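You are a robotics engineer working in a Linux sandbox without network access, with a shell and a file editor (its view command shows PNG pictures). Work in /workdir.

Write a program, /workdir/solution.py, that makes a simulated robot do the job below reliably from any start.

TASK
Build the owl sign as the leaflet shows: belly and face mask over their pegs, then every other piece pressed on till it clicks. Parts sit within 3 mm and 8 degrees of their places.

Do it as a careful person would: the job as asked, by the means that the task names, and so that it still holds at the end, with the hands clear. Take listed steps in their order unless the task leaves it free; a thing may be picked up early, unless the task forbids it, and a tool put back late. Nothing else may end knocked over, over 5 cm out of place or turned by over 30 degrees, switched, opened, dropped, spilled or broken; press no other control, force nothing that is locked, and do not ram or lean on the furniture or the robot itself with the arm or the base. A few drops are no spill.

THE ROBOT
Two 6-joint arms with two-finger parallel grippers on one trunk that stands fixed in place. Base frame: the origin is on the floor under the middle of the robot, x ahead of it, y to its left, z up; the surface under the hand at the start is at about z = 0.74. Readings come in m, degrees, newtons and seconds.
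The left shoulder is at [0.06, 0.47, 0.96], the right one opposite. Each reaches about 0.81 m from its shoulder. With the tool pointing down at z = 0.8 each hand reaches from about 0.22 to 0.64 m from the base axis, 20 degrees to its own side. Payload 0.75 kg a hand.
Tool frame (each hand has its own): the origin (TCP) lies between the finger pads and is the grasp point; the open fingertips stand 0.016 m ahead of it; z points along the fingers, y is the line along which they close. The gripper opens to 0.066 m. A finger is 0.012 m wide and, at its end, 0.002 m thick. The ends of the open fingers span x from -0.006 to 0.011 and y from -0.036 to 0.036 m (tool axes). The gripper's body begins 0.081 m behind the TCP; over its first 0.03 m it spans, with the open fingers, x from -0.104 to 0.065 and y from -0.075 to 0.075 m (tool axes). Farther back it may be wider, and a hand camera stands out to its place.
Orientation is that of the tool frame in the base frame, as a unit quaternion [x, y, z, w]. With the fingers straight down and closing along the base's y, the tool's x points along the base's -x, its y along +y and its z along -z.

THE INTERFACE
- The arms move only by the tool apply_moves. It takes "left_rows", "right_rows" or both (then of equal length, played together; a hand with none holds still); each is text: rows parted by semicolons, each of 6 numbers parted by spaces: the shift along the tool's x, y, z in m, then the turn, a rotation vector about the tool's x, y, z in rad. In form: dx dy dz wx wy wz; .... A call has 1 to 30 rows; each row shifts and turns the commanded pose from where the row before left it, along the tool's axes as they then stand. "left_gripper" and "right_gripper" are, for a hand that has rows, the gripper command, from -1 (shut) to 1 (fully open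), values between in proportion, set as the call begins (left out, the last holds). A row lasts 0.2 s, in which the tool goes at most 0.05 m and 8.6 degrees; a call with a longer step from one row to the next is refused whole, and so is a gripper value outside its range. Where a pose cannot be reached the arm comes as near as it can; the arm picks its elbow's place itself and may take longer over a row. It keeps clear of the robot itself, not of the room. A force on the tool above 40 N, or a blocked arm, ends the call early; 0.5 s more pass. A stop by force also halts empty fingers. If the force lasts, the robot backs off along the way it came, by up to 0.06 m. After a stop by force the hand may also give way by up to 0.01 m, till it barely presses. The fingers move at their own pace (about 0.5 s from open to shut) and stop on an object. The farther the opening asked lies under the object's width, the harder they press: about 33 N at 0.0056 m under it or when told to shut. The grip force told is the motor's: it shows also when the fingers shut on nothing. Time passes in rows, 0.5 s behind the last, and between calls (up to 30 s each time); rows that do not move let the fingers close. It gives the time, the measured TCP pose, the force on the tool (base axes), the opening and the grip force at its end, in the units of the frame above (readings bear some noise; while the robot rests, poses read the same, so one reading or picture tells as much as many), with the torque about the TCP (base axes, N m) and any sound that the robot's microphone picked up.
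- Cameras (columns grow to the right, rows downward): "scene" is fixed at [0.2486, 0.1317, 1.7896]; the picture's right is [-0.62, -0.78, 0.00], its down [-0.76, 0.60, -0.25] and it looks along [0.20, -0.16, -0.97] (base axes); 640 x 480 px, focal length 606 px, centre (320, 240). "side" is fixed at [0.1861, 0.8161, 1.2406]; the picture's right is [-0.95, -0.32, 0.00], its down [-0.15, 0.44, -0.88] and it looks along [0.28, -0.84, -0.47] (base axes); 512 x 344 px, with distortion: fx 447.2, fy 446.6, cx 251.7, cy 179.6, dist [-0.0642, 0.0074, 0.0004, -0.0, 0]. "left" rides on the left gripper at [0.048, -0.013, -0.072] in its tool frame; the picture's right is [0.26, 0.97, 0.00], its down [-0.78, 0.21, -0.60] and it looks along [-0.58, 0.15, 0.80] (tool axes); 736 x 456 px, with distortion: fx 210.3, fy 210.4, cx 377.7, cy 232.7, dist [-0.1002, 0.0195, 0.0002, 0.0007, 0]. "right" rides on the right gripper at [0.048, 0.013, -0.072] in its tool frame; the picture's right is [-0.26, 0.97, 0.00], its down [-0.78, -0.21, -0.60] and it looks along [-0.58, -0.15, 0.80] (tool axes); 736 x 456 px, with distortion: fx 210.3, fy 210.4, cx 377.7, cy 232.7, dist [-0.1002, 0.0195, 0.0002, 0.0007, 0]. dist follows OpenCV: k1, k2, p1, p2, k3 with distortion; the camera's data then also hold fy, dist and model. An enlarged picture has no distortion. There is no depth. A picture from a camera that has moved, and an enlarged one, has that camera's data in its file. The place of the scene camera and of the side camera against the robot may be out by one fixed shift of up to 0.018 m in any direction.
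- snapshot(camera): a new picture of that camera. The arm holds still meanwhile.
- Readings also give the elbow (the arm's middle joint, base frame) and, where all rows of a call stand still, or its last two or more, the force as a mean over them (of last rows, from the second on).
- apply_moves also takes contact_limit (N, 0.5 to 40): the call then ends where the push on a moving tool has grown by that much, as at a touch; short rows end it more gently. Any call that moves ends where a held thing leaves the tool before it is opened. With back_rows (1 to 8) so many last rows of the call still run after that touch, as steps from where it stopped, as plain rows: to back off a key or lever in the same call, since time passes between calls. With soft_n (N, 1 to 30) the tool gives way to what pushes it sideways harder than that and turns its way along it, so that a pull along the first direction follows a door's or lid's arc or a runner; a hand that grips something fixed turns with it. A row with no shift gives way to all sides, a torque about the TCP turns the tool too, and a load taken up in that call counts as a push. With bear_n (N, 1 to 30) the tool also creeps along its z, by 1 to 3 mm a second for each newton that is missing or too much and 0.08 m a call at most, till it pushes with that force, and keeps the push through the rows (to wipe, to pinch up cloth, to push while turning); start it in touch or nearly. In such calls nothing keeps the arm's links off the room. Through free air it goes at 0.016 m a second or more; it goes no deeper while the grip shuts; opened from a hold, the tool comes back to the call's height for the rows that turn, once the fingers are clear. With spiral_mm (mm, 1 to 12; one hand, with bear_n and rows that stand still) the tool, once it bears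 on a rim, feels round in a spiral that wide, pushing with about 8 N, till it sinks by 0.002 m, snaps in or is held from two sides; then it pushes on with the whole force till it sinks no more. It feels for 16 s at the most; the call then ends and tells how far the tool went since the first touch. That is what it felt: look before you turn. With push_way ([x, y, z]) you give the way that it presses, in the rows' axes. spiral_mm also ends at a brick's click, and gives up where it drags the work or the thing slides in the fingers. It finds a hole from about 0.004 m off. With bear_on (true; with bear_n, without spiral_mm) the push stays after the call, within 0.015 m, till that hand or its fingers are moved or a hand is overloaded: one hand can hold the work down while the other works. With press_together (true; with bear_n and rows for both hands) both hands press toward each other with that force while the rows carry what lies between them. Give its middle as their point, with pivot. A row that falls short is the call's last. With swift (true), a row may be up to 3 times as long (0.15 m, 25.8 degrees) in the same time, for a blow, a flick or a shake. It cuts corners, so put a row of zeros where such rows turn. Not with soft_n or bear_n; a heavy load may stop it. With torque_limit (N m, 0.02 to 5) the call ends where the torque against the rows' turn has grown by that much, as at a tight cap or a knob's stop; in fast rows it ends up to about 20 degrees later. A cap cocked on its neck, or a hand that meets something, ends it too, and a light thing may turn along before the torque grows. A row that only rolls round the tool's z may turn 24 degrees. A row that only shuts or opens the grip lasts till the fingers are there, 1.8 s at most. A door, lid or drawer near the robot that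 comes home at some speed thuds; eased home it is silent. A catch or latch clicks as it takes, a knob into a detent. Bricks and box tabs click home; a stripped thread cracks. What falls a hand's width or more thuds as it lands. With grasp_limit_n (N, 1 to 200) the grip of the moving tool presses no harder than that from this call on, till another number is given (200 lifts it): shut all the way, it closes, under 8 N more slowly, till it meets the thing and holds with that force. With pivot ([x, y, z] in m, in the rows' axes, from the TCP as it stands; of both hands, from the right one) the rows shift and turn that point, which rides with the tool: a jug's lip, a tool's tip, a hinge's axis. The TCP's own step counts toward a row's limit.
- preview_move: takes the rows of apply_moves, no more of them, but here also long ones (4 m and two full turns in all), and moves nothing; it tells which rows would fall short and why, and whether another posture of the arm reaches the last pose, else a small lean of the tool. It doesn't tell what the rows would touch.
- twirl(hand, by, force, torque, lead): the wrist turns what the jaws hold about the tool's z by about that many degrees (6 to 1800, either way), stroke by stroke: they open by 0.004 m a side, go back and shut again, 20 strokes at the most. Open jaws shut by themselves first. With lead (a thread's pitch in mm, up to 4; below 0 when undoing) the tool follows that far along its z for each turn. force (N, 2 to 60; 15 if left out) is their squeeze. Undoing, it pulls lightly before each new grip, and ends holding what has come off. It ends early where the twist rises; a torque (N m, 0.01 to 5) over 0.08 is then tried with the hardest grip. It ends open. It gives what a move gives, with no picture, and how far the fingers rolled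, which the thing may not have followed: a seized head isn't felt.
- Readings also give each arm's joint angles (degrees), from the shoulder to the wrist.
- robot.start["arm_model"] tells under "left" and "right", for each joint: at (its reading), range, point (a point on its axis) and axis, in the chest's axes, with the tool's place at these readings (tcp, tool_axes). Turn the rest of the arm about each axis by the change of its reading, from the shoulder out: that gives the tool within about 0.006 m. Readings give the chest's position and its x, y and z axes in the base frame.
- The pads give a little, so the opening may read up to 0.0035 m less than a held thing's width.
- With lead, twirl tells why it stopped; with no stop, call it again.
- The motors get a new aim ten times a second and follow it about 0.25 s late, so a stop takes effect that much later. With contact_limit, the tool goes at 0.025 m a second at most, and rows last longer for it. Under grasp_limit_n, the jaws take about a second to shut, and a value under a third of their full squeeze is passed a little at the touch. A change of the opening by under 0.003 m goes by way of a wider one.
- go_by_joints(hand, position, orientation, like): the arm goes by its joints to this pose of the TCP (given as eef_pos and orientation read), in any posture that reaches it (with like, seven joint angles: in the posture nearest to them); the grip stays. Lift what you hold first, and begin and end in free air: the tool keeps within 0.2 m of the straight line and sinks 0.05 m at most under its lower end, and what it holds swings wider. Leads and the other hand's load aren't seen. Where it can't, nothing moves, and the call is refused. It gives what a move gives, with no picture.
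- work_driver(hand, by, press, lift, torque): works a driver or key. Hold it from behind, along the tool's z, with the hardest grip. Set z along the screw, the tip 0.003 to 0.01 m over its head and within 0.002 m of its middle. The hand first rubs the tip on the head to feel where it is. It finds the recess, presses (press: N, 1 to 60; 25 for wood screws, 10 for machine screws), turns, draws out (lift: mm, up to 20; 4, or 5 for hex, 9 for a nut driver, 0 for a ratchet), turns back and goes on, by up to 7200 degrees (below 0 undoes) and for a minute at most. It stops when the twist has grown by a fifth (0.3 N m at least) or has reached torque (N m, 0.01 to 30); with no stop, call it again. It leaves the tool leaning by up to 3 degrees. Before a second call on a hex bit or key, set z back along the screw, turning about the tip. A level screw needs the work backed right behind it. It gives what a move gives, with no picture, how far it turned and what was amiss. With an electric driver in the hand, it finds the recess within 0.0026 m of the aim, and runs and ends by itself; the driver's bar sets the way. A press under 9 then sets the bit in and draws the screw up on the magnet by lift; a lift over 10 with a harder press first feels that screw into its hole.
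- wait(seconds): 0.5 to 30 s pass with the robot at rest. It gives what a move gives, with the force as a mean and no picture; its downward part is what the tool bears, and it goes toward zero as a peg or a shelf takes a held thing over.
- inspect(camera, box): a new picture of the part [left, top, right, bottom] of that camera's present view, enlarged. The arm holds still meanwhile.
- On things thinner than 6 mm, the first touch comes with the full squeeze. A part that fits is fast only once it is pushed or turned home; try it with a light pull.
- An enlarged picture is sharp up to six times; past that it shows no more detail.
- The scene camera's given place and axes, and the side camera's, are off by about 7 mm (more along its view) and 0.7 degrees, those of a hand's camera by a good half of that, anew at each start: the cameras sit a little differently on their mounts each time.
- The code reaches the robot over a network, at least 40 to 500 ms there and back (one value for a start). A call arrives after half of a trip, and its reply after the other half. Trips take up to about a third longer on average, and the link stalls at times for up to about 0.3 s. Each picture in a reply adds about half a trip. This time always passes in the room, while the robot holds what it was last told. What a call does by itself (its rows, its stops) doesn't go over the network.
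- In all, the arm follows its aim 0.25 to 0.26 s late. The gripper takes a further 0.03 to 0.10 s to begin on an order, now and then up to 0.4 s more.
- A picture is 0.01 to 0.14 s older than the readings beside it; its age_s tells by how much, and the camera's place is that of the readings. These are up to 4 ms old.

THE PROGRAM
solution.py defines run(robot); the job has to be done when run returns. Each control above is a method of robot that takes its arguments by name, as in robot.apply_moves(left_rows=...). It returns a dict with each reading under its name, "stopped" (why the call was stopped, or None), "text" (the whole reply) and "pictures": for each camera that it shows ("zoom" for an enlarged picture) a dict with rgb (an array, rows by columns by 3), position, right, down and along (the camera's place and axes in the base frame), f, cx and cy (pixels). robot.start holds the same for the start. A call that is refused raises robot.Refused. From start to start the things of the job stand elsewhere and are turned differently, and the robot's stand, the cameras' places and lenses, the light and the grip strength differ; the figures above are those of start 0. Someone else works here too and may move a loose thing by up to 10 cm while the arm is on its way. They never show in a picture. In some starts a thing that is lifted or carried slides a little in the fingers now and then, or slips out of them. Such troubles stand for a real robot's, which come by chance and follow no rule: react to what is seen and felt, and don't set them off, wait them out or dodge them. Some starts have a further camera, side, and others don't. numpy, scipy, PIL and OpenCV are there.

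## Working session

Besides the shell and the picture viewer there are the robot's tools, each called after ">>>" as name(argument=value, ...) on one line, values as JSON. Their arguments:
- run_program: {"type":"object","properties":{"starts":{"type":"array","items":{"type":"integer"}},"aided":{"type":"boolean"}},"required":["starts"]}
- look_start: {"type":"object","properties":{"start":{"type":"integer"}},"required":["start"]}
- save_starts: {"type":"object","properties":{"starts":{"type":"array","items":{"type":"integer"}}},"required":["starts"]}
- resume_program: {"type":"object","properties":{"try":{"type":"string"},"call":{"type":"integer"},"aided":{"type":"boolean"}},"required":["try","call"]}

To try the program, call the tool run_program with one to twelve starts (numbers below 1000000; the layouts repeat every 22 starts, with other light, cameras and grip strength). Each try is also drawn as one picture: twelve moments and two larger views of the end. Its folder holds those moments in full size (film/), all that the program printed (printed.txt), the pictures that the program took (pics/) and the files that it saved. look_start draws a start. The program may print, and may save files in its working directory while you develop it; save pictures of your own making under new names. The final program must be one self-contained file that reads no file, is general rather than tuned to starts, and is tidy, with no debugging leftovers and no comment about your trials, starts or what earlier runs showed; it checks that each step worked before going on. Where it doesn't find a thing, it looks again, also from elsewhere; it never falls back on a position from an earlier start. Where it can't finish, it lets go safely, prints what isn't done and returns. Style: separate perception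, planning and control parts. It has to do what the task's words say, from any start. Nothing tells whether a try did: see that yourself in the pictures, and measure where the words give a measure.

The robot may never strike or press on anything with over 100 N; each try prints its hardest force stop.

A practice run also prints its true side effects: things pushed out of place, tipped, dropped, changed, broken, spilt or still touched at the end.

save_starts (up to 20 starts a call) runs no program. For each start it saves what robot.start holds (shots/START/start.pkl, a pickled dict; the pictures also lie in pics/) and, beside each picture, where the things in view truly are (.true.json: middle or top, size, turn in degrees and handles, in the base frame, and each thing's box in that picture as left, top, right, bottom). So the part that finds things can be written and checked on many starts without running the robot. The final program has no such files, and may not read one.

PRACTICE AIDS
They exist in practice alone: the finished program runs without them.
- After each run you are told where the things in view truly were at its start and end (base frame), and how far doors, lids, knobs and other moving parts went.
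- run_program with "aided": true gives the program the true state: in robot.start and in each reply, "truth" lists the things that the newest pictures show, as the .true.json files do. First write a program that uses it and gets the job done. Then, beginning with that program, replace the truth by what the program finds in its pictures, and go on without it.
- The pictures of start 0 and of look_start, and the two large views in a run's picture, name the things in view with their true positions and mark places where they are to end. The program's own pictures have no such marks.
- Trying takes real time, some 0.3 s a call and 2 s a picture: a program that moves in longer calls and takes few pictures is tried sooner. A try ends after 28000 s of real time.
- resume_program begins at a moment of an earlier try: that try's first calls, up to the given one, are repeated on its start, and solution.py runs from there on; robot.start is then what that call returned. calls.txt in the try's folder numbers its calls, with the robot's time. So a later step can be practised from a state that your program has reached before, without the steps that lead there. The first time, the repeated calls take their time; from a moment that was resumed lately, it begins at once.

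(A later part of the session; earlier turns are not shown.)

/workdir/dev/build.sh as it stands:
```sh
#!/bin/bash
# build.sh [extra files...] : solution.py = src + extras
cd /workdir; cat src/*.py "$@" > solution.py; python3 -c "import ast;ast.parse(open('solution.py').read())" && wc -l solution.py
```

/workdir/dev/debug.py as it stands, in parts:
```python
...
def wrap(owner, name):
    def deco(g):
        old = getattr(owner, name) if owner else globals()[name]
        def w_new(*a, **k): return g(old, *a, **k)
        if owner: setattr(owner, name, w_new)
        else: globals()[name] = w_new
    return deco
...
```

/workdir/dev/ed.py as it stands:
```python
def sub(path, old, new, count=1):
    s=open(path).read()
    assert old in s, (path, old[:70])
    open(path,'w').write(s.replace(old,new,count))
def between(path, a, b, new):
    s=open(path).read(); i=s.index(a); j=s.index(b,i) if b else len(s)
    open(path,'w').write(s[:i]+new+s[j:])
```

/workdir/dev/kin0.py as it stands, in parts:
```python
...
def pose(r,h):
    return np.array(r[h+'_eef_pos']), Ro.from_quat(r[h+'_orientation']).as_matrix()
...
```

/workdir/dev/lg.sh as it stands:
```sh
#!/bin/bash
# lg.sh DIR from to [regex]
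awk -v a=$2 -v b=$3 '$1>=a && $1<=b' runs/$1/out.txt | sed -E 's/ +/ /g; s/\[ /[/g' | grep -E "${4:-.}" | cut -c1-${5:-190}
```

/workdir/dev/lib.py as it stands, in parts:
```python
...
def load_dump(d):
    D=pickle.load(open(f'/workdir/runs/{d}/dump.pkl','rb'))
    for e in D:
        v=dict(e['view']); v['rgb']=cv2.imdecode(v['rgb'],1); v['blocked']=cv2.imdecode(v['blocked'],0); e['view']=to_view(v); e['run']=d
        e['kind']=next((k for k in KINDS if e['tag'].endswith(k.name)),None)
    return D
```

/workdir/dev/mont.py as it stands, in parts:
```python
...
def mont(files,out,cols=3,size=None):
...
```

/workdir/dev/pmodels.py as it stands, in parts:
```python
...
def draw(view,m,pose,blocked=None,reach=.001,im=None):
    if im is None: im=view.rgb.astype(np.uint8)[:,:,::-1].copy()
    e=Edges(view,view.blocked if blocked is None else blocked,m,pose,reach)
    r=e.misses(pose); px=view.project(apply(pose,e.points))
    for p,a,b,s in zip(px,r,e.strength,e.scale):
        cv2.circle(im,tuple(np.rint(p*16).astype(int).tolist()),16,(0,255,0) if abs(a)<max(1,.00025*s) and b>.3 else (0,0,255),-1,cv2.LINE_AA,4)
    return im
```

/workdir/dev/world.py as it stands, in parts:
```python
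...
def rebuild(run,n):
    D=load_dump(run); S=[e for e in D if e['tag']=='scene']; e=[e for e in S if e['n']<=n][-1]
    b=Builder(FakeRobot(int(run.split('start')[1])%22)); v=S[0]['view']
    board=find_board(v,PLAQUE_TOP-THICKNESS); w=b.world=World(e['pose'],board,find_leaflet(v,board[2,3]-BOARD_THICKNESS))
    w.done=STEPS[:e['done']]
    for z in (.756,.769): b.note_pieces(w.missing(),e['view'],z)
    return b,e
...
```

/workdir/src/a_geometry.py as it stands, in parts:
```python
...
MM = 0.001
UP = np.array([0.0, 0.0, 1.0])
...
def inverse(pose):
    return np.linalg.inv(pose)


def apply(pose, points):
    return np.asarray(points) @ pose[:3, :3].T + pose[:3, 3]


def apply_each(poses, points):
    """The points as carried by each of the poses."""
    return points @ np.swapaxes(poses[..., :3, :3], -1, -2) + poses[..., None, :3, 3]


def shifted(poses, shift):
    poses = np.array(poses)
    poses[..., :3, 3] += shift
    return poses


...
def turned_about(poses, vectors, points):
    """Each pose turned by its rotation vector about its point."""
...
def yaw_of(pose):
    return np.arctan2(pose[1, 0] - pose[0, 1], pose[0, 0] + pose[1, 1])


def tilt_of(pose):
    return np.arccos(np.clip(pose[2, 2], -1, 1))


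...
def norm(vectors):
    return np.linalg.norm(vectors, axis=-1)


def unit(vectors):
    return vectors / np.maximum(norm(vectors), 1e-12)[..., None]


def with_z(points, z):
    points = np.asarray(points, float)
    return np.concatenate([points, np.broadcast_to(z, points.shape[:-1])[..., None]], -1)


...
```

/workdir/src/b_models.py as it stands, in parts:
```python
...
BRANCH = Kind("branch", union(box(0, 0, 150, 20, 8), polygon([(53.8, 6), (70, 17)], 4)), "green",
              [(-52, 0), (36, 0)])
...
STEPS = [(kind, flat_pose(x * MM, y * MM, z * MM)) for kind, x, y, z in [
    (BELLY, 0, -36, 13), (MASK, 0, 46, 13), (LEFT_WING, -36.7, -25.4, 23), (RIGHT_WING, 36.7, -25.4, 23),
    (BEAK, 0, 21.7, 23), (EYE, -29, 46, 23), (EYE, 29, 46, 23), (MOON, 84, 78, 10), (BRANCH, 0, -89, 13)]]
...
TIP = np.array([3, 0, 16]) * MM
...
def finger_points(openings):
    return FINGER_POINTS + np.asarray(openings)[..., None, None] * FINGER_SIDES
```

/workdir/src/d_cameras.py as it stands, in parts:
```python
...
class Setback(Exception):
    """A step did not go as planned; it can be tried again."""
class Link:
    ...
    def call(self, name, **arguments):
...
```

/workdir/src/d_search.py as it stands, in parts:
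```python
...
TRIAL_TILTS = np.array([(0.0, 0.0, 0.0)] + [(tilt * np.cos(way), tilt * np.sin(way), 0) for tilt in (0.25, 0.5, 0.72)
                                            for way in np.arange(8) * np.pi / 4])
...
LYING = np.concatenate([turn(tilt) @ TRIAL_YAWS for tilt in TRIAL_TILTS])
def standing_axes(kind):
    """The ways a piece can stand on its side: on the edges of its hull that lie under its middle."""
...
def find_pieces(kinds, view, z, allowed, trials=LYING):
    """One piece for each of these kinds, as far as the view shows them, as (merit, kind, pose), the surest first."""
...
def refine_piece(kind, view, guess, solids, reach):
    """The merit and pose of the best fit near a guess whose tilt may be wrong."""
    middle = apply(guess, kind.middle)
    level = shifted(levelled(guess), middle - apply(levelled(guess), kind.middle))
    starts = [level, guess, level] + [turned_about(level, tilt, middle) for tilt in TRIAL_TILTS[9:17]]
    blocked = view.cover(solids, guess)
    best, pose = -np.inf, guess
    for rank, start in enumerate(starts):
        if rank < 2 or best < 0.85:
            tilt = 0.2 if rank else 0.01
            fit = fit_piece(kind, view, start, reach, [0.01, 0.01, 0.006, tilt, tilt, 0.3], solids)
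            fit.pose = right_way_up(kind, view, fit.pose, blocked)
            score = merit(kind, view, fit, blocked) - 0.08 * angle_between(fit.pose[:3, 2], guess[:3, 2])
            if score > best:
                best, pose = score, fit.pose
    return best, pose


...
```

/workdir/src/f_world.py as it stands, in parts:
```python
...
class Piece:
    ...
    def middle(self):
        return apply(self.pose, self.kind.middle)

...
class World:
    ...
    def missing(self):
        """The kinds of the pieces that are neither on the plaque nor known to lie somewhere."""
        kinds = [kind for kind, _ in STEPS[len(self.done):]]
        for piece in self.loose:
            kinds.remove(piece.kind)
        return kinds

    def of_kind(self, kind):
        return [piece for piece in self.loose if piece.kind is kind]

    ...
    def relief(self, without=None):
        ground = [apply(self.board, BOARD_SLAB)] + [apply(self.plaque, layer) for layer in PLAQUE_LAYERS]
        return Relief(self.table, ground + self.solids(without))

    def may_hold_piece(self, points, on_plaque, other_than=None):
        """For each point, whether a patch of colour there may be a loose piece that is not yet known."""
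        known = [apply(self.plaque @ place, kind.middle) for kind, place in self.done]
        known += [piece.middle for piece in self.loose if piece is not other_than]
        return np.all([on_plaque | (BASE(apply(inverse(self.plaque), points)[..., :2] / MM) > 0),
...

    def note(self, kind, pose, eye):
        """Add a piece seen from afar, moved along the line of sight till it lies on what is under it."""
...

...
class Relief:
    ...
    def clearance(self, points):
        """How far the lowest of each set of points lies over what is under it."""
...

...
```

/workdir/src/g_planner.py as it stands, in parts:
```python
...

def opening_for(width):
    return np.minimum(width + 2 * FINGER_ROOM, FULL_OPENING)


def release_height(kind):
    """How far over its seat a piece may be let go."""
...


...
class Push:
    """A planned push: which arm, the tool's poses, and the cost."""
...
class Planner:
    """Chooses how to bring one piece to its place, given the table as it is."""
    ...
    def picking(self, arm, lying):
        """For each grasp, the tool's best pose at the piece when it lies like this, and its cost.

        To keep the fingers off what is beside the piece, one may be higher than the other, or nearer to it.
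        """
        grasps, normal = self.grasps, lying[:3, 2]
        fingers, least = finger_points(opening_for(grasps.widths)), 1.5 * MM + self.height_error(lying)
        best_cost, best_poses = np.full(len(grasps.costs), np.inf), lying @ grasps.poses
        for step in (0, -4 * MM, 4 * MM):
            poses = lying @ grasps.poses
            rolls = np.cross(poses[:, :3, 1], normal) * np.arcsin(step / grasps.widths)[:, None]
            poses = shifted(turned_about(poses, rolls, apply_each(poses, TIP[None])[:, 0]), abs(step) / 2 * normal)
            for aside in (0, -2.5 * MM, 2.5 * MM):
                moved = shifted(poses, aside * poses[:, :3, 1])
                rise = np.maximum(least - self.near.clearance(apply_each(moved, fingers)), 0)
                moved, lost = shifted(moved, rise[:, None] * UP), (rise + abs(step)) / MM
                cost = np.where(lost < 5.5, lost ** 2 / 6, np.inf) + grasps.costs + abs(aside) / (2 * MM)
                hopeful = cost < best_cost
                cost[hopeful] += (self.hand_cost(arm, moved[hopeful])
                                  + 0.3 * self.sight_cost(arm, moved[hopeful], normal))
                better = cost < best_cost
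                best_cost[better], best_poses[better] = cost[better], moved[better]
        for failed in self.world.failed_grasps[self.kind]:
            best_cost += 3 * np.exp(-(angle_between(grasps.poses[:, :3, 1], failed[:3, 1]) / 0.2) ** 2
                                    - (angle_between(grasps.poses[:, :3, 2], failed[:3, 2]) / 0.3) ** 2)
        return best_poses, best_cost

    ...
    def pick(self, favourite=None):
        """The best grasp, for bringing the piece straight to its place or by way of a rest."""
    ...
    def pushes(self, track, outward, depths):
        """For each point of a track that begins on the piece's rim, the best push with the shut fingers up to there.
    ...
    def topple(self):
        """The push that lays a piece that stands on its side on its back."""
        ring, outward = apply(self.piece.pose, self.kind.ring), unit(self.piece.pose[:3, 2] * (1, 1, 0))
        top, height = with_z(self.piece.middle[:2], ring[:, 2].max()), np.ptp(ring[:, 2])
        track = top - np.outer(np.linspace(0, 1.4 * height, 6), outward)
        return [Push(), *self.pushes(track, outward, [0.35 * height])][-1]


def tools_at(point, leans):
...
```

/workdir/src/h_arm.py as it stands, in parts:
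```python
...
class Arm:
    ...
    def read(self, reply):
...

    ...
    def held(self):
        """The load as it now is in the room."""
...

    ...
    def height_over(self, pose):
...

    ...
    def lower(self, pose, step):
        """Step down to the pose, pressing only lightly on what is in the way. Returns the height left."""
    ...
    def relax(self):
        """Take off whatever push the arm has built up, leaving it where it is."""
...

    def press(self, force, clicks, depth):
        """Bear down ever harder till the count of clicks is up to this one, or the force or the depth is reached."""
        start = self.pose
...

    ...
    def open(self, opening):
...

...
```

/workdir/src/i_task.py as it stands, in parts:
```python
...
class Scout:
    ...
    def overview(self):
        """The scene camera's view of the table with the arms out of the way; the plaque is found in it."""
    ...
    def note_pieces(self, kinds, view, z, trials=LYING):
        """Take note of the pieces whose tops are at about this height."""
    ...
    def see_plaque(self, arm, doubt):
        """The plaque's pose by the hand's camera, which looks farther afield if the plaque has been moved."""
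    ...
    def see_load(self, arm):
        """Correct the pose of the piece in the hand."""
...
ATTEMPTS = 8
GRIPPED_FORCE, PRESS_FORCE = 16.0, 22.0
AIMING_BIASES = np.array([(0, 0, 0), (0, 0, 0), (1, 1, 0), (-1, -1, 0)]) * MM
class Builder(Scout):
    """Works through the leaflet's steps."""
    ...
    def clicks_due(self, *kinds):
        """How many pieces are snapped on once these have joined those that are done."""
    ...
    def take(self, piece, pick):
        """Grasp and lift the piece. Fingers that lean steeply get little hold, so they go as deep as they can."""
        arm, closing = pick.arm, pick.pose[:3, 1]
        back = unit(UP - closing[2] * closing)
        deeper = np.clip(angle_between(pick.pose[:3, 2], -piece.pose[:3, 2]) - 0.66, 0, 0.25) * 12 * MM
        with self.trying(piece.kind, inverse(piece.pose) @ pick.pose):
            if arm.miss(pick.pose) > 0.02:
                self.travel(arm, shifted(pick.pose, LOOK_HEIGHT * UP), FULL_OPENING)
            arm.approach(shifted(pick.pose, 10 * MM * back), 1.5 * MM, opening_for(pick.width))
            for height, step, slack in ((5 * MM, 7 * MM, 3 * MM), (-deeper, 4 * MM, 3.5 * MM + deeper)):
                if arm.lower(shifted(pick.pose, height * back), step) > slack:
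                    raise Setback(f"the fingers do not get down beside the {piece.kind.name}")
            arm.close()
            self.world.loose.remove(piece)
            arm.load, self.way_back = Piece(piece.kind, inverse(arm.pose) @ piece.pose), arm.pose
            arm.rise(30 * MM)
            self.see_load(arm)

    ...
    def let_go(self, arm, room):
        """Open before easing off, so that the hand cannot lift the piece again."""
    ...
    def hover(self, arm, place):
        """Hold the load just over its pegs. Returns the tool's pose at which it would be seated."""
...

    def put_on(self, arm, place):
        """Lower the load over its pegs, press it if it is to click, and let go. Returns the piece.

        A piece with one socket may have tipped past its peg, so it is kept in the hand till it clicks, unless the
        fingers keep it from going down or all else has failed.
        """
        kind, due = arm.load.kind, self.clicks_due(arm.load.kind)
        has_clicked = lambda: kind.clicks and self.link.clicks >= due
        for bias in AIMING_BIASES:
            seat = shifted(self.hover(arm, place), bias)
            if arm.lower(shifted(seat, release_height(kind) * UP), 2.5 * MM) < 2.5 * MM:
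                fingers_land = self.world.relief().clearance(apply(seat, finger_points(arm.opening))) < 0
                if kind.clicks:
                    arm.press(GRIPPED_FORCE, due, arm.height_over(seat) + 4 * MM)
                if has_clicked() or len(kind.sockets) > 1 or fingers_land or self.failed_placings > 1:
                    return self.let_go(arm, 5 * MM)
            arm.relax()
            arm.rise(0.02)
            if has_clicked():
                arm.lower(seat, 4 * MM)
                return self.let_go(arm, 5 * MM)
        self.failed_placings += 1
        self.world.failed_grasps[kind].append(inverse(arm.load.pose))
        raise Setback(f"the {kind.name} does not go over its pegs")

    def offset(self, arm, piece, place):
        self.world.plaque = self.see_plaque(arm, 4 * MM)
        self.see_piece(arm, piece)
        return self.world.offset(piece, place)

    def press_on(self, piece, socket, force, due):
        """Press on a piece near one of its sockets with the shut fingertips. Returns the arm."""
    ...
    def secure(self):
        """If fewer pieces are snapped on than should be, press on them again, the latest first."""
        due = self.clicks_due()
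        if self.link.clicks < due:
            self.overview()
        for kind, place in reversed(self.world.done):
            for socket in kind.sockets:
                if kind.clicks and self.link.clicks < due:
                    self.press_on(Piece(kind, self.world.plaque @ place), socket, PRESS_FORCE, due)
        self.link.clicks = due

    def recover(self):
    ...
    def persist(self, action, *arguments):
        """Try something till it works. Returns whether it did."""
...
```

```bash
cd /workdir; cat > /tmp/e3.py <<'EOF'
exec(open('dev/ed.py').read())
sub('src/d_search.py','''    """The merit and pose of the best fit near a guess whose tilt may be wrong."""''','''    """The merit and pose of the best fit near a guess whose tilt may be wrong, or that is the wrong way round."""''')
sub('src/d_search.py','''    starts = [level, guess, level] + [turned_about(level, tilt, middle) for tilt in TRIAL_TILTS[9:17]]
''','''    starts = [level, guess, level, turned_about(guess, np.pi * guess[:3, 2], middle)]
    starts += [turned_about(level, tilt, middle) for tilt in TRIAL_TILTS[9:17]]
''')
between('src/g_planner.py','''            for aside in (0, -2.5 * MM, 2.5 * MM):
''','''                cost = np.where(lost < 5.5''','''            closing, back = poses[:, :3, 1], way_out(poses)
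            for aside in (0, -2.5 * MM, 2.5 * MM):
                moved = shifted(poses, aside * closing)
                rise = np.maximum(least - self.near.clearance(apply_each(moved, fingers)), 0) / back[:, 2]
                lost = (rise + abs(step) + np.maximum(aside * closing[:, 2], 0)) / MM
                moved = shifted(moved, np.maximum(rise - np.clip(lost - 2, 0, 2) * MM, 0)[:, None] * back)
''')
sub('src/g_planner.py','''        To keep the fingers off what is beside the piece, one may be higher than the other, or nearer to it.
''','''        To keep the fingers off what is beside the piece, one may be higher than the other, or nearer to it. Where
        that leaves them little hold, they may graze it.
''')
sub('src/g_planner.py','''def opening_for(width):''','''def way_out(poses):
    """The most upward direction that keeps a piece midway between the fingers."""
    closing = poses[..., :3, 1]
    return unit(UP - closing[..., 2:] * closing)


def opening_for(width):''')
sub('src/i_task.py','''        arm, closing = pick.arm, pick.pose[:3, 1]
        back = unit(UP - closing[2] * closing)
''','''        arm, back = pick.arm, way_out(pick.pose)
''')
sub('src/g_planner.py','''        ring, outward = apply(self.piece.pose, self.kind.ring), unit(self.piece.pose[:3, 2] * (1, 1, 0))
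        top, height = with_z(self.piece.middle[:2], ring[:, 2].max()), np.ptp(ring[:, 2])
        track = top - np.outer(np.linspace(0, 1.4 * height, 6), outward)
        return [Push(), *self.pushes(track, outward, [0.35 * height])][-1]
''','''        ring, outward = apply(self.piece.pose, self.kind.ring), unit(self.piece.pose[:3, 2] * (1, 1, 0))
        top = max(ring[np.abs((ring - self.piece.middle) @ np.cross(outward, UP)) < 8 * MM], key=lambda point: point[2])
        height = top[2] - ring[:, 2].min()
        track = top - np.outer(np.linspace(0, 1.4 * height, 6), outward)
        return [Push(), *self.pushes(track, outward, [0.35 * height])][-1]
''')
between('src/i_task.py','''    def put_on(self, arm, place):''','''    def offset(self, arm, piece, place):''','''    def put_on(self, arm, place):
        """Lower the load over its pegs, press it if it is to click, and let go. Returns the piece.

        A piece with one socket may have tipped past its peg, so it is kept in the hand till it clicks or is seen to
        be down, unless the fingers keep it from going down or all else has failed.
        """
        kind, due = arm.load.kind, self.clicks_due(arm.load.kind)
        has_clicked = lambda: kind.clicks and self.link.clicks >= due
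        for bias in AIMING_BIASES:
            seat = shifted(self.hover(arm, place), bias)
            if arm.lower(shifted(seat, release_height(kind) * UP), 2.5 * MM) < 2.5 * MM:
                fingers_land = self.world.relief().clearance(apply(seat, finger_points(arm.opening))) < 0
                if kind.clicks:
                    arm.press(GRIPPED_FORCE, due, arm.height_over(seat) + 4 * MM)
                if has_clicked() or len(kind.sockets) > 1 or fingers_land or self.failed_placings > 1:
                    return self.let_go(arm, 5 * MM)
                self.see_load(arm)
                aside, height = self.world.offset(arm.held(), place)
                if aside < 5 * MM and abs(height) < 2.5 * MM:
                    return self.let_go(arm, 5 * MM)
            arm.relax()
            arm.rise(0.02)
            if has_clicked():
                arm.lower(seat, 4 * MM)
                return self.let_go(arm, 5 * MM)
        self.failed_placings += 1
        self.world.failed_grasps[kind].append(inverse(arm.load.pose))
        raise Setback(f"the {kind.name} does not go over its pegs")

''')
between('src/i_task.py','''        due = self.clicks_due()
        if self.link.clicks < due:''','''        self.link.clicks = due''','''        due = self.clicks_due()
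        if self.link.clicks < due:
            self.overview()
        for kind, place in reversed(self.world.done):
            for socket in kind.sockets:
                if kind.clicks and self.link.clicks < due:
                    arm = self.press_on(Piece(kind, self.world.plaque @ place), socket, PRESS_FORCE, due)
                    self.world.plaque = self.see_plaque(arm, 4 * MM)
''')
EOF
python3 /tmp/e3.py; cat dev/t13.py; cat src/d_cameras.py | head -45; grep -h "heard" runs/03[0-9]_start*/out.txt runs/02[2-9]_start*/out.txt | sed -E 's/.*TEXT//' | sort | uniq -c
```

```text
exec(open('/workdir/dev/lib.py').read())
class FakeArm:
    def __init__(s,S,h):
        s.side=h; s.is_parked=True; s.chain=Chain(S['arm_model'][h],S['chest position']); s.mount=inverse(rpose(S,h))@View(S['pictures'][h]).given_pose; s.strain=lambda P:s.chain.strain(s.chain.joints(P))
def truth_world(n):
    T={}
    for cam in ('scene','side','left','right'):
        for t in json.load(open(f'/workdir/shots/{n}/pics/000_{cam}.true.json'))['things']: T[(t['name'],tuple(t['centre']))]=t
    T=list(T.values()); g=lambda s:[t for t in T if s in t['name']]
    p,b=g('plaque')[0],g('board')[0]; lf=g('leaflet')
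    W=World(flat_pose(*p['centre'][:2],.759,np.radians(p['yaw'])),flat_pose(*b['centre'][:2],.749,np.radians(b['yaw']+90)),flat_pose(lf[0]['centre'][0]-.085,lf[0]['centre'][1],.74,0) if lf else flat_pose(b['centre'][0]+.23,0,.74))
    for k in KINDS:
        for t in g(k.name):
            c=np.array(t['centre']); loc=apply(inverse(W.board),c); out=np.array([np.sign(loc[0]),0,0]) if abs(loc[0])-.135>abs(loc[1])-.34 else np.array([0,np.sign(loc[1]),0])
            R=turn(np.cross(UP,W.board[:3,:3]@out)*np.radians(t['tilt'] if t['tilt']<80 else 0))@turn(UP*np.radians(t['yaw']))
            W.loose.append(Piece(k,make_pose(c-R@np.r_[(k.ring.min(0)+k.ring.max(0))[:2]/2,-.005],R)))
    return W
if __name__=='__main__':
  for n in (map(int,sys.argv[1:]) if len(sys.argv)>1 else range(22)):
    S=pickle.load(open(f'shots/{n}/start.pkl','rb')); arms=[FakeArm(S,h) for h in('left','right')]; W=truth_world(n); s=''; t0=time.time()
    for k,place in STEPS:
        c=[p for p in W.loose if p.kind is k]
        if not c: continue
        P=Planner(W,arms,c[0],place); b=P.pick()
        if b.arm is None: s+=f"**{k.name[:6]} NONE pick{min(P.picking(a,P.piece.pose)[1].min() for a in arms):.0f} place{min(v.min() for v in P.onward_costs.values()):.0f}** "
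        else:
            G=inverse(c[0].pose)@b.pose; direct=P.placing_cost(b.arm,G[None],np.array([b.width])).min()
            s+=f"{k.name[:3]}:{b.arm.side[0]}{b.cost:.0f}{'' if direct<b.cost else 'R'}({np.degrees(np.arcsin(-G[2,0])):.0f}{',%.0f'%np.degrees(np.arctan2(G[1,1],G[0,1])%np.pi) if b.cost>9 else ''}) "
        W.loose.remove(c[0]); W.done.append((k,place))
    print(n,s,f'{time.time()-t0:.1f}s')


# ----------------------------------------------------------------------------
# Perception: taking pictures and listening
# ----------------------------------------------------------------------------

class Setback(Exception):
    """A step did not go as planned; it can be tried again."""


class Link:
    """Passes calls on to the robot, and counts the pieces heard to snap on, less those heard to pop off."""

    def __init__(self, robot):
        self.robot, self.start, self.clicks = robot, robot.start, 0

    def call(self, name, **arguments):
        try:
            reply = getattr(self.robot, name)(**arguments)
        except self.robot.Refused as refusal:
            raise Setback(f"{name} was refused: {refusal}")
        heard = " ".join(line for line in reply["text"].splitlines() if line.startswith("heard"))
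        self.clicks += heard.count("snap") - heard.count("pop")
        return reply


class Camera:
    """Takes enlarged pictures of chosen parts of a camera's view."""

    def __init__(self, link, name):
        self.link, self.name = link, name
        picture = link.start["pictures"][name]
        self.lens = View(picture)
        self.distortion = np.array(picture.get("dist", np.zeros(5)), float)
        self.size = np.array([self.lens.width, self.lens.height], float)

    def pixels(self, local):
        """Where the plain, distorted picture shows these points of the camera's frame."""
        flat = np.clip(local[:, :2] / np.maximum(local[:, 2:], 0.01), -1.7, 1.7)
        squared = np.sum(flat ** 2, 1, keepdims=True)
        k1, k2, _, _, k3 = self.distortion
        return self.lens.centre + self.lens.focal * flat * (1 + squared * (k1 + squared * (k2 + squared * k3)))

    def enlarge(self, low, high):
        span = self.size * np.clip(np.max((high - low) / self.size), 1 / 6, 1)
     14  ['heard: pop'] None
      2  ['heard: snap', 'stops so far: 1, the hardest at 40 N'] None
    276  ['heard: snap'] None
```

```bash
cd /workdir; python3 - <<'EOF'
exec(open('dev/ed.py').read())
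sub('src/i_task.py','''        self.link.clicks = due

    def recover''','''        if self.link.clicks < due:
            print(f"Not sure: the {self.world.done[-1][0].name} is down, but a click is missing.")
        self.link.clicks = due

    def recover''')
EOF
(timeout 560 python3 dev/t13.py 0 1 2 3 4 5 6 7 8 9 10 > /tmp/a.txt &  timeout 560 python3 dev/t13.py 11 12 13 14 15 16 17 18 19 20 21 > /tmp/b.txt; wait); cat /tmp/a.txt /tmp/b.txt
```

```text
0 bel:l3(-5) fac:l0(-5) lef:l4(-5) rig:r0(-10) bea:r0(-10) eye:r0(-20) eye:r0(-10) moo:l4(-25) bra:r0(5)  3.3s
1 bel:l14R(45,16) fac:l5R(-5) lef:l3(-30) rig:r1(-5) bea:r4R(-25) eye:r0(-20) eye:r0(-10) moo:r2(-30) bra:r0(-5)  3.6s
2 bel:l1(-15) fac:l5R(-5) lef:l0(-10) rig:r5R(10) bea:r1(-30) eye:r3(-40) eye:r1(-35) moo:l6R(5) bra:r4R(-20)  3.5s
3 bel:l6(-25) fac:l9R(5) lef:l2(-30) rig:r0(-20) bea:r5R(-10) eye:r2(-40) eye:r1(-30) moo:l11R(-35,71) bra:r4R(-25)  2.6s
4 bel:l6(-40) fac:l0(-15) lef:l4R(-10) rig:r1(-35) bea:l1(-25) eye:r1(-20) eye:r1(-30) moo:l6R(-15) bra:r2(-10)  2.2s
5 bel:l6(5) fac:l5R(-25) lef:l0R(-0) rig:r4R(-5) bea:l4R(-10) eye:r4R(-15) eye:r2(-40) moo:l4(-30) bra:r1(-20)  3.2s
6 bel:l6R(10) fac:l6R(-0) lef:r6R(-30) rig:r0R(-0) bea:r0(-15) eye:r0(-20) eye:r2(-40) moo:l13R(40,87) bra:r3(-5)  2.8s
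7 bel:l6R(10) fac:l0(-15) lef:l2(-30) rig:r7(-35) bea:r2(-30) eye:r2(-35) eye:r4(-40) moo:l3(-35) bra:r0(-10)  2.5s
8 bel:l1(-15) fac:l6R(-25) lef:l0(-10) rig:r3(-15) bea:l8R(40) eye:r3(-40) eye:r1(-35) moo:l6R(-5) bra:r1(-5)  2.3s
9 bel:l5R(-0) fac:l1(-25) lef:l16R(55,0) rig:r0(-0) bea:r0(-15) eye:r0R(-0) eye:r4(-45) moo:l0(10) bra:r0(10)  2.3s
10 bel:l3(15) fac:l0(-0) lef:l7R(40) rig:r15(40,156) bea:r1(-30) eye:r1(-30) eye:r1(-35) moo:l7(-35) bra:r0(5)  2.4s
11 bel:l3(-25) fac:l5R(-15) lef:l1(-25) rig:r1(-25) bea:r2(-35) eye:r5R(-0) eye:r1(-35) moo:l6R(-5) bra:r1(-10)  4.3s
12 bel:l3(-25) fac:l16(40,130) lef:l1(-20) rig:r2(-0) bea:r1(-20) eye:r6(-35) eye:r1(-20) moo:l5R(-5) bra:r1(-0)  2.8s
13 bel:l2(-25) fac:l5(-35) lef:l3(-35) rig:r3(-30) bea:r5(-30) eye:r1(-30) eye:r0(-20) moo:l4(-30) bra:r5R(10)  2.5s
14 bel:l1(-15) fac:l3(-25) lef:l0(-10) rig:r1(-20) bea:r5(-35) eye:r8(-35) eye:r1(-35) moo:l11R(-45,173) bra:r2(-5)  3.2s
15 bel:l6R(10) fac:l16R(40,124) lef:l3(-35) rig:r0R(-0) bea:r5R(35) eye:r2(-30) eye:r0(-5) moo:l5R(10) bra:r0R(-0)  3.2s
16 bel:l1(-15) fac:l1(-35) lef:l0(-10) rig:r4R(10) bea:r5R(-15) eye:l1(-25) eye:r1(-35) moo:l10R(35,63) bra:r0(-10)  2.7s
17 bel:l14R(45,8) fac:l5(-30) lef:l1(-20) rig:r2(-0) bea:r5R(-40) eye:r0(5) eye:r0(-15) moo:l1(-15) bra:r6R(-0)  2.4s
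18 bel:l2(-25) fac:l8(40) lef:r4R(-0) rig:r6R(-0) bea:r5R(-10) eye:r5R(-0) eye:r3(-40) moo:l8R(10) bra:r32R(45,42)  3.3s
19 bel:l4(-35) fac:l22R(-45,50) lef:l2(-35) rig:r2(-30) bea:r1(-35) eye:r6(-35) eye:r1(-35) moo:l6R(10) bra:r0(-10)  2.2s
20 bel:l6(-0) fac:l4(-25) lef:l0(5) rig:r1(-20) bea:r2(20) eye:r1(-35) eye:r1(-30) moo:l0(-10) bra:r0R(-0)  2.0s
21 bel:l1(-10) fac:l1(-30) lef:l0(-15) rig:r2(-20) bea:r5R(-20) eye:r3(-40) eye:r1(-35) moo:l5R(5) bra:r6R(-5)  2.3s
```

```bash
cd /workdir; cat > dev/t35.py <<'EOF'
# survey on scene dumps against truth
exec(open('/workdir/dev/world.py').read())
for d in sys.argv[1:]:
    run=d.split('/')[-1]; S=[e for e in load_dump(run) if e['tag']=='scene' and e['truth']]
    b,_=rebuild(run,S[0]['n']); w=b.world; out=[]
    for e in S[2::2]:
        w.plaque,w.done,w.loose=e['pose'],STEPS[:e['done']],[]; t=time.process_time()
        for z in (.756,.769): b.note_pieces(w.missing(),e['view'],z)
        t=time.process_time()-t
        P=[x for x in e['truth'] if 'plaque' in x['name']][0]; off=w.plaque[:2,3]-P['centre'][:2]
        bad=[p.kind.name for p in w.loose if min(norm(p.middle[:2]-off-x['centre'][:2]) for x in e['truth'] if p.kind.name in x['name'])>.015]
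        out.append(f"{e['n']}:{t:.0f}s"+(f" miss{[k.name for k in w.missing()]}" if w.missing() else '')+(f" FALSE{bad}" if bad else ''))
    print(run,*out)
EOF
(timeout 570 python3 dev/t35.py runs/039_start110[0-5] > /tmp/a.txt 2>&1 &  timeout 570 python3 dev/t35.py runs/039_start110[6-9] runs/039_start111* > /tmp/b.txt 2>&1; wait); cat /tmp/a.txt /tmp/b.txt
```

```text
039_start1100 75:5s 155:3s 230:2s 308:2s 387:1s
039_start1101 57:3s 149:3s 220:2s 308:2s 393:1s
039_start1102 55:3s 148:2s 240:1s 320:1s 415:0s
039_start1103 56:4s 127:9s 262:10s 398:9s 533:9s
039_start1104 48:4s 184:3s 276:2s 345:1s 507:1s
039_start1105 56:11s miss['beak'] 167:9s miss['beak'] 258:1s 350:1s 443:1s 614:0s
039_start1106 68:5s 175:7s 276:2s 372:2s 425:6s 525:8s miss['branch'] 607:8s miss['branch'] 689:6s miss['branch'] 771:7s miss['branch']
039_start1107 47:5s 147:3s 239:2s 373:2s 466:1s
039_start1109 58:4s 156:4s 256:2s 324:2s 411:1s
039_start1112 49:5s 103:4s 173:2s 242:1s 310:1s
039_start1118 47:4s 119:3s 244:2s 356:2s 451:1s 490:1s
039_start1119 55:3s 114:3s 201:2s 271:2s 375:2s 493:1s
```

```bash
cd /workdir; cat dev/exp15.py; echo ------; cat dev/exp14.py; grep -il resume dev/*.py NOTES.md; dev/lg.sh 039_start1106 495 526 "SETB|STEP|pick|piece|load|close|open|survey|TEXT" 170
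```

```text
def run(robot):
    show = lambda r: print([(t['centre'], t['yaw']) for t in r['truth'] if 'left wing' in t['name']] if isinstance(r['truth'], list) else r['truth'])
    r = robot.start
    here = make_pose(r['left_eef_pos'], Rotation.from_quat(r['left_orientation']).as_matrix()); print(here[:3, 3])
    show(robot.snapshot(camera="left"))
    goal = make_pose((0.6476, 0.065, 0.815), Rotation.from_quat([0.198, 0.911, -0.134, 0.336]).as_matrix())
    path = subdivided([here, shifted(goal, 0.03 * UP), goal], 0.03)
    steps = inverse(path[:-1]) @ path[1:]
    for i in [*range(0, len(steps) - 8, 20), *range(len(steps) - 8, len(steps))]:
        part = steps[i:len(steps) - 8] if i < len(steps) - 8 else steps[i:i + 1]
        rows = ";".join(" ".join(f"{v:.6f}" for v in (*s[:3, 3], *turn_vector(s[:3, :3]))) for s in part)
        r = robot.apply_moves(left_rows=rows); print(r['left_eef_pos'], r['stopped'], end=' ')
        show(robot.snapshot(camera="left"))
    robot.wait(seconds=2); show(robot.snapshot(camera="left"))
------
def w_build(self):
    self.persist(self.overview); self.persist(self.calibrate, self.arms[0])
    kind, place = STEPS[2]
    def go(last):
        try:
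            piece, pick = self.prepare(self.locate(kind, place), place); self.take(piece, pick); arm = pick.arm
            onward, rest = self.placing(arm, place)[0].best_rest(arm, inverse(arm.load.pose)); L('rest', onward)
            self.lay_down(arm, rest if last else self.way_back)
        except Setback as e: L('=== SETBACK', e); raise
    for i in range(3): self.persist(go, i == 2)
    self.survey(); return []
Builder.build = w_build; ATTEMPTS = 1
 499 934.5 close r moved [1. -3.5 1.8 0.3 0.4 -0.7] F [-4.5 -2.7 11.8] w 11.4
 501 936.8 load branch sup 0.41 n 69 e 0.19 moved [0.2 2.8 1.1 -3.4 -1. -0.7] tilt 33.5 tip [0.3 -1.1 0.1] 2.6s
 501 936.8 === SETBACK branch the branch sits oddly in the hand
 511 955.2 open r moved [-2. 5.6 -6.4 -0.4 0.7 0.2] F [0.5 -4.1 7.6] w 19.8
 514 960.6 open r moved [-0.2 0. 0.2 0. -0. -0. ] F [2.9 0.3 -1.7] w 25.1
 515 963.0 === STEP branch
 516 967.8 mv r park<overview<survey p [249.8 -530.4 1021.6] err [-0.2 -0.4 1.6 0.3 -1.9 -0.1] F [0.6 -1.5 1.3] w 65.5
 525 967.8 plaque overview<survey<locate sup 0.93 n 1086 e 0.26 moved [0.1 0.3 -0.3 0.2 0.2 -0. ] 0.4s
 525 967.8 survey plaque [483.5 -45.5 759. ] -90.1
```

>>> save_starts(starts=[1106,1103])

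```text
shots/1106: start.pkl, pics/000_scene.true.json, pics/000_right.true.json, pics/000_left.true.json, pics/000_side.true.json
shots/1103: start.pkl, pics/000_scene.true.json, pics/000_right.true.json, pics/000_left.true.json, pics/000_side.true.json
```

```bash
cd /workdir; sed -n 510,520p runs/039_start1106/calls.txt | cut -c1-150; sed -n 1,45p src/c_vision.py
```

```text
510 953.8 s apply_moves
511 955.2 s apply_moves
512 956.4 s apply_moves
513 959.1 s apply_moves
514 960.6 s apply_moves
515 963.0 s apply_moves
516 967.8 s apply_moves
517 968.1 s inspect
518 968.4 s inspect
519 968.8 s inspect
520 969.1 s inspect


# ----------------------------------------------------------------------------
# Perception: fitting the models to the edges in pictures
# ----------------------------------------------------------------------------

class View:
    """An enlarged picture, which has no distortion, and the pose of its camera."""

    def __init__(self, picture, pose=None):
        self.rgb = np.asarray(picture["rgb"], np.float32)
        self.height, self.width = self.rgb.shape[:2]
        self.focal = np.array([picture["f"], picture.get("fy", picture["f"])], float)
        self.centre = np.array([picture["cx"], picture["cy"]]) - 0.5
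        axes = np.array([picture["right"], picture["down"], picture["along"]]).T
        self.given_pose = make_pose(picture["position"], Rotation.from_matrix(axes).as_matrix())
        self.pose = self.given_pose if pose is None else pose
        self.blocked = np.zeros(self.rgb.shape[:2], np.uint8)
        self.foreground = []

    @property
    def eye(self):
        return self.pose[:3, 3]

    def project(self, points):
        local = (points - self.eye) @ self.pose[:3, :3]
        return self.centre + self.focal * local[..., :2] / np.maximum(local[..., 2:], 0.005)

    def rays(self, pixels):
        return with_z((pixels - self.centre) / self.focal, 1.0) @ self.pose[:3, :3].T

    def on_level(self, pixels, z):
        """Where the rays through these pixels meet the level plane at height z."""
        rays = self.rays(pixels)
        return self.eye + rays * ((z - self.eye[2]) / np.minimum(rays[..., 2:], -0.05))

    def colours(self, pixels):
        pixels = np.asarray(pixels, np.float32)
        grid = pixels if pixels.ndim == 3 else pixels[:, None]
        found = cv2.remap(self.rgb, grid, None, cv2.INTER_LINEAR, borderMode=cv2.BORDER_REPLICATE)
        return found.reshape(pixels.shape[:-1] + (3,))

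    def shows(self, pixels, blocked=None, margin=4):
        blocked = self.blocked if blocked is None else blocked
        limit = np.array([self.width, self.height]) - 1
```

```bash
cd /workdir; cat > dev/mkresume.py <<'EOF'
# mkresume.py START NDONE : writes dev/exp_resume.py, which lets a resumed try go on after NDONE steps
import sys,pickle,base64,numpy as np
S=pickle.load(open(f'/workdir/shots/{sys.argv[1]}/start.pkl','rb'))
for p in S['pictures'].values(): p['rgb']=p['rgb'].shape
S.pop('truth',None)
open('/workdir/dev/exp_resume.py','w').write(f'''
import base64
START0 = pickle.loads(base64.b64decode({base64.b64encode(pickle.dumps(S))!r})); NDONE = {sys.argv[2]}
for p in START0['pictures'].values(): p['rgb'] = np.zeros(p['rgb'], np.uint8)
@wrap(Link, '__init__')
def w_link(old, link, robot): old(link, robot); link.start = START0
@wrap(None, 'find_plaque')
def w_fp(old, view, z, done): return old(view, z, done or STEPS[:NDONE])
def w_build(self):
    reply = self.link.call('wait', seconds=0.5)
    for arm in self.arms: arm.read(reply); arm.aim = arm.joints
    self.overview(); self.world.done = list(STEPS[:NDONE]); self.link.clicks = self.clicks_due()
    for arm in self.arms: self.persist(self.calibrate, arm)
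    for number, step in list(enumerate(STEPS))[NDONE:]:
        if not self.persist(self.mount, *step): return STEPS[number:]
        self.world.done.append(step); self.persist(self.secure)
    return []
Builder.build = w_build; ATTEMPTS = 3
''')
EOF
python3 dev/mkresume.py 1106 8; dev/build.sh dev/debug.py dev/exp_resume.py
```

```text
2297 solution.py
```

>>> resume_program(try="039_start1106", call=516, aided=true)

```text
start 1106: the program ran to its end; ended at 1559 s after 160 calls; force stops 0; side effects: none; picture: runs/041_start1106/film.png
truly, at the start (base frame, m): owl plaque middle [0.462, -0.068, 0.764], turned -91.0 degrees; owl belly middle [0.412, 0.121, 0.754], turned -134.0 degrees; owl face mask middle [0.556, 0.182, 0.754], turned 90.0 degrees; owl branch middle [0.471, -0.411, 0.754], turned -1.0 degrees; owl right wing middle [0.481, -0.226, 0.754], turned 83.0 degrees; owl left wing middle [0.317, 0.112, 0.75], turned -144.0 degrees; owl beak middle [0.642, -0.31, 0.745], turned -135.0 degrees; owl eye middle [0.494, -0.34, 0.754], turned -31.0 degrees; owl eye middle [0.604, -0.165, 0.753], turned 86.0 degrees; owl moon middle [0.661, 0.094, 0.745], turned 145.0 degrees; beige work board middle [0.467, -0.068, 0.744], turned -91.0 degrees
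truly, at the end (base frame, m): owl plaque middle [0.464, -0.068, 0.764], turned -90.0 degrees; owl belly middle [0.427, -0.068, 0.767], turned -91.0 degrees; owl face mask middle [0.5, -0.057, 0.785], turned -75.0 degrees; owl branch middle [0.474, -0.418, 0.756], turned -1.0 degrees; owl right wing middle [0.436, -0.104, 0.778], turned -91.0 degrees; owl left wing middle [0.436, -0.019, 0.775], turned -90.0 degrees; owl beak middle [0.489, -0.068, 0.795], turned -80.0 degrees; owl eye middle [0.51, -0.095, 0.795], turned -152.0 degrees; owl eye middle [0.508, -0.03, 0.795], turned 149.0 degrees; owl moon middle [0.661, 0.094, 0.745], turned 145.0 degrees
Setback: the plaque is not where it was.
Setback: the plaque is not where it was.
Setback: the plaque is not where it was.
Setback: the branch is not where it was.
Setback: the branch is not where it was.
Setback: the branch is not where it was.
Not done: branch.
```

```bash
cd /workdir; cat > dev/t36.py <<'EOF'
exec(open('/workdir/dev/world.py').read())
b,e=rebuild('039_start1106',525); w=b.world
print([ (t['name'],t['centre'],t['yaw'],t['tilt']) for t in e['truth'] if 'branch' in t['name']])
ims=[]; T=np.concatenate([LYING,standing_axes(BRANCH)]); best=None
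for x in load_dump('039_start1106'):
    if 525<x['n']<606 and x['tag'].split()[0] in ('find',):
        out=[]
        for z in (.759,.75):
            r=find_pieces([BRANCH],x['view'],z,lambda p:w.may_hold_piece(p,z>.759),T)
            out.append([(round(float(m),2),(apply(p,k.middle)*1e3).round(),round(np.degrees(yaw_of(p))),round(np.degrees(tilt_of(p)))) for m,k,p in r])
            if r and best is None: best=(r[0][2],x['view'].eye)
        if any(out) or x['n']<550: print(x['n'],out); ims.append(draw(x['view'],BRANCH.model,r[0][2]) if r else x['view'].rgb.astype(np.uint8)[:,:,::-1])
mont(ims[:9],'view/a.jpg',3,(420,260))
if best:
    w.note(BRANCH,*best); p=w.of_kind(BRANCH)[0]; print(p.middle,p.stands); t=Planner(w,b.arms,p,STEPS[8][1]).topple(); print(t.cost,t.arm and t.arm.side,[apply(q,TIP)*1e3 for q in t.poses])
EOF
timeout 560 python3 dev/t36.py
```

```text
[('owl branch', [0.474, -0.413, 0.755], -1.0, 90)]
528 [[], []]
531 [[], [(0.7, array([ 500., -396.,  751.]), -1, 7)]]
533 [[], []]
535 [[(0.63, array([ 498., -406.,  758.]), 1, 4)], [(0.61, array([ 502., -398.,  750.]), 1, 2)]]
538 [[(0.73, array([ 499., -381.,  758.]), -3, 8)], [(0.74, array([ 495., -397.,  750.]), -3, 7)]]
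542 [[], []]
544 [[], []]
546 [[], []]
549 [[], []]
576 [[(0.64, array([ 498., -406.,  759.]), -1, 4)], [(0.63, array([ 502., -398.,  750.]), 0, 1)]]
579 [[(0.74, array([ 499., -382.,  758.]), -3, 8)], [(0.73, array([ 495., -398.,  749.]), -3, 6)]]
[ 0.5  -0.39  0.76] False
0.05186757799828504 right [array([ 492.63, -389.75,  758.55]), array([ 492.62, -384.01,  758.55]), array([ 492.62, -383.27,  758.55]), array([ 492.62, -382.53,  758.55]), array([ 492.62, -381.79,  758.55]), array([ 492.61, -381.05,  758.55])]
```

View /workdir/view/a.jpg

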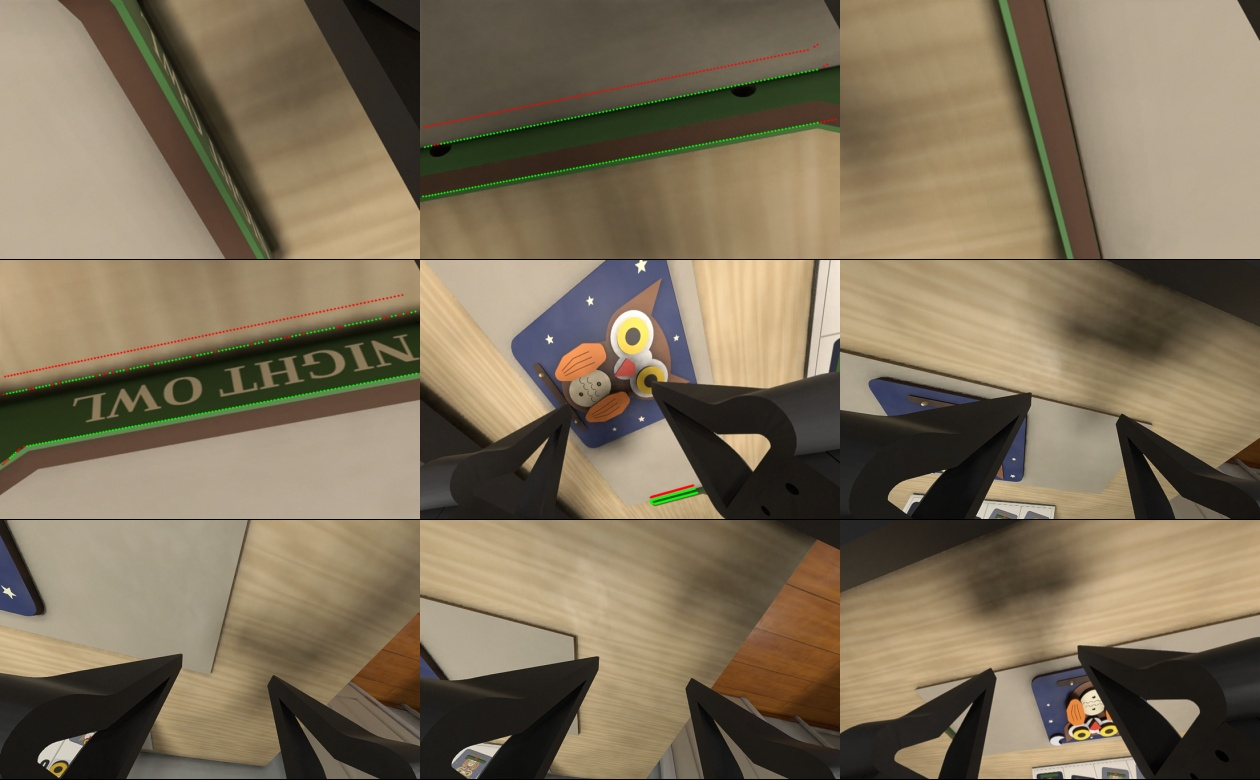

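```bash
cd /workdir; awk 'length>120' src/*.py; dev/build.sh dev/debug.py; rm -rf dev/src_042; cp -r src dev/src_042
```

```text
2279 solution.py
```

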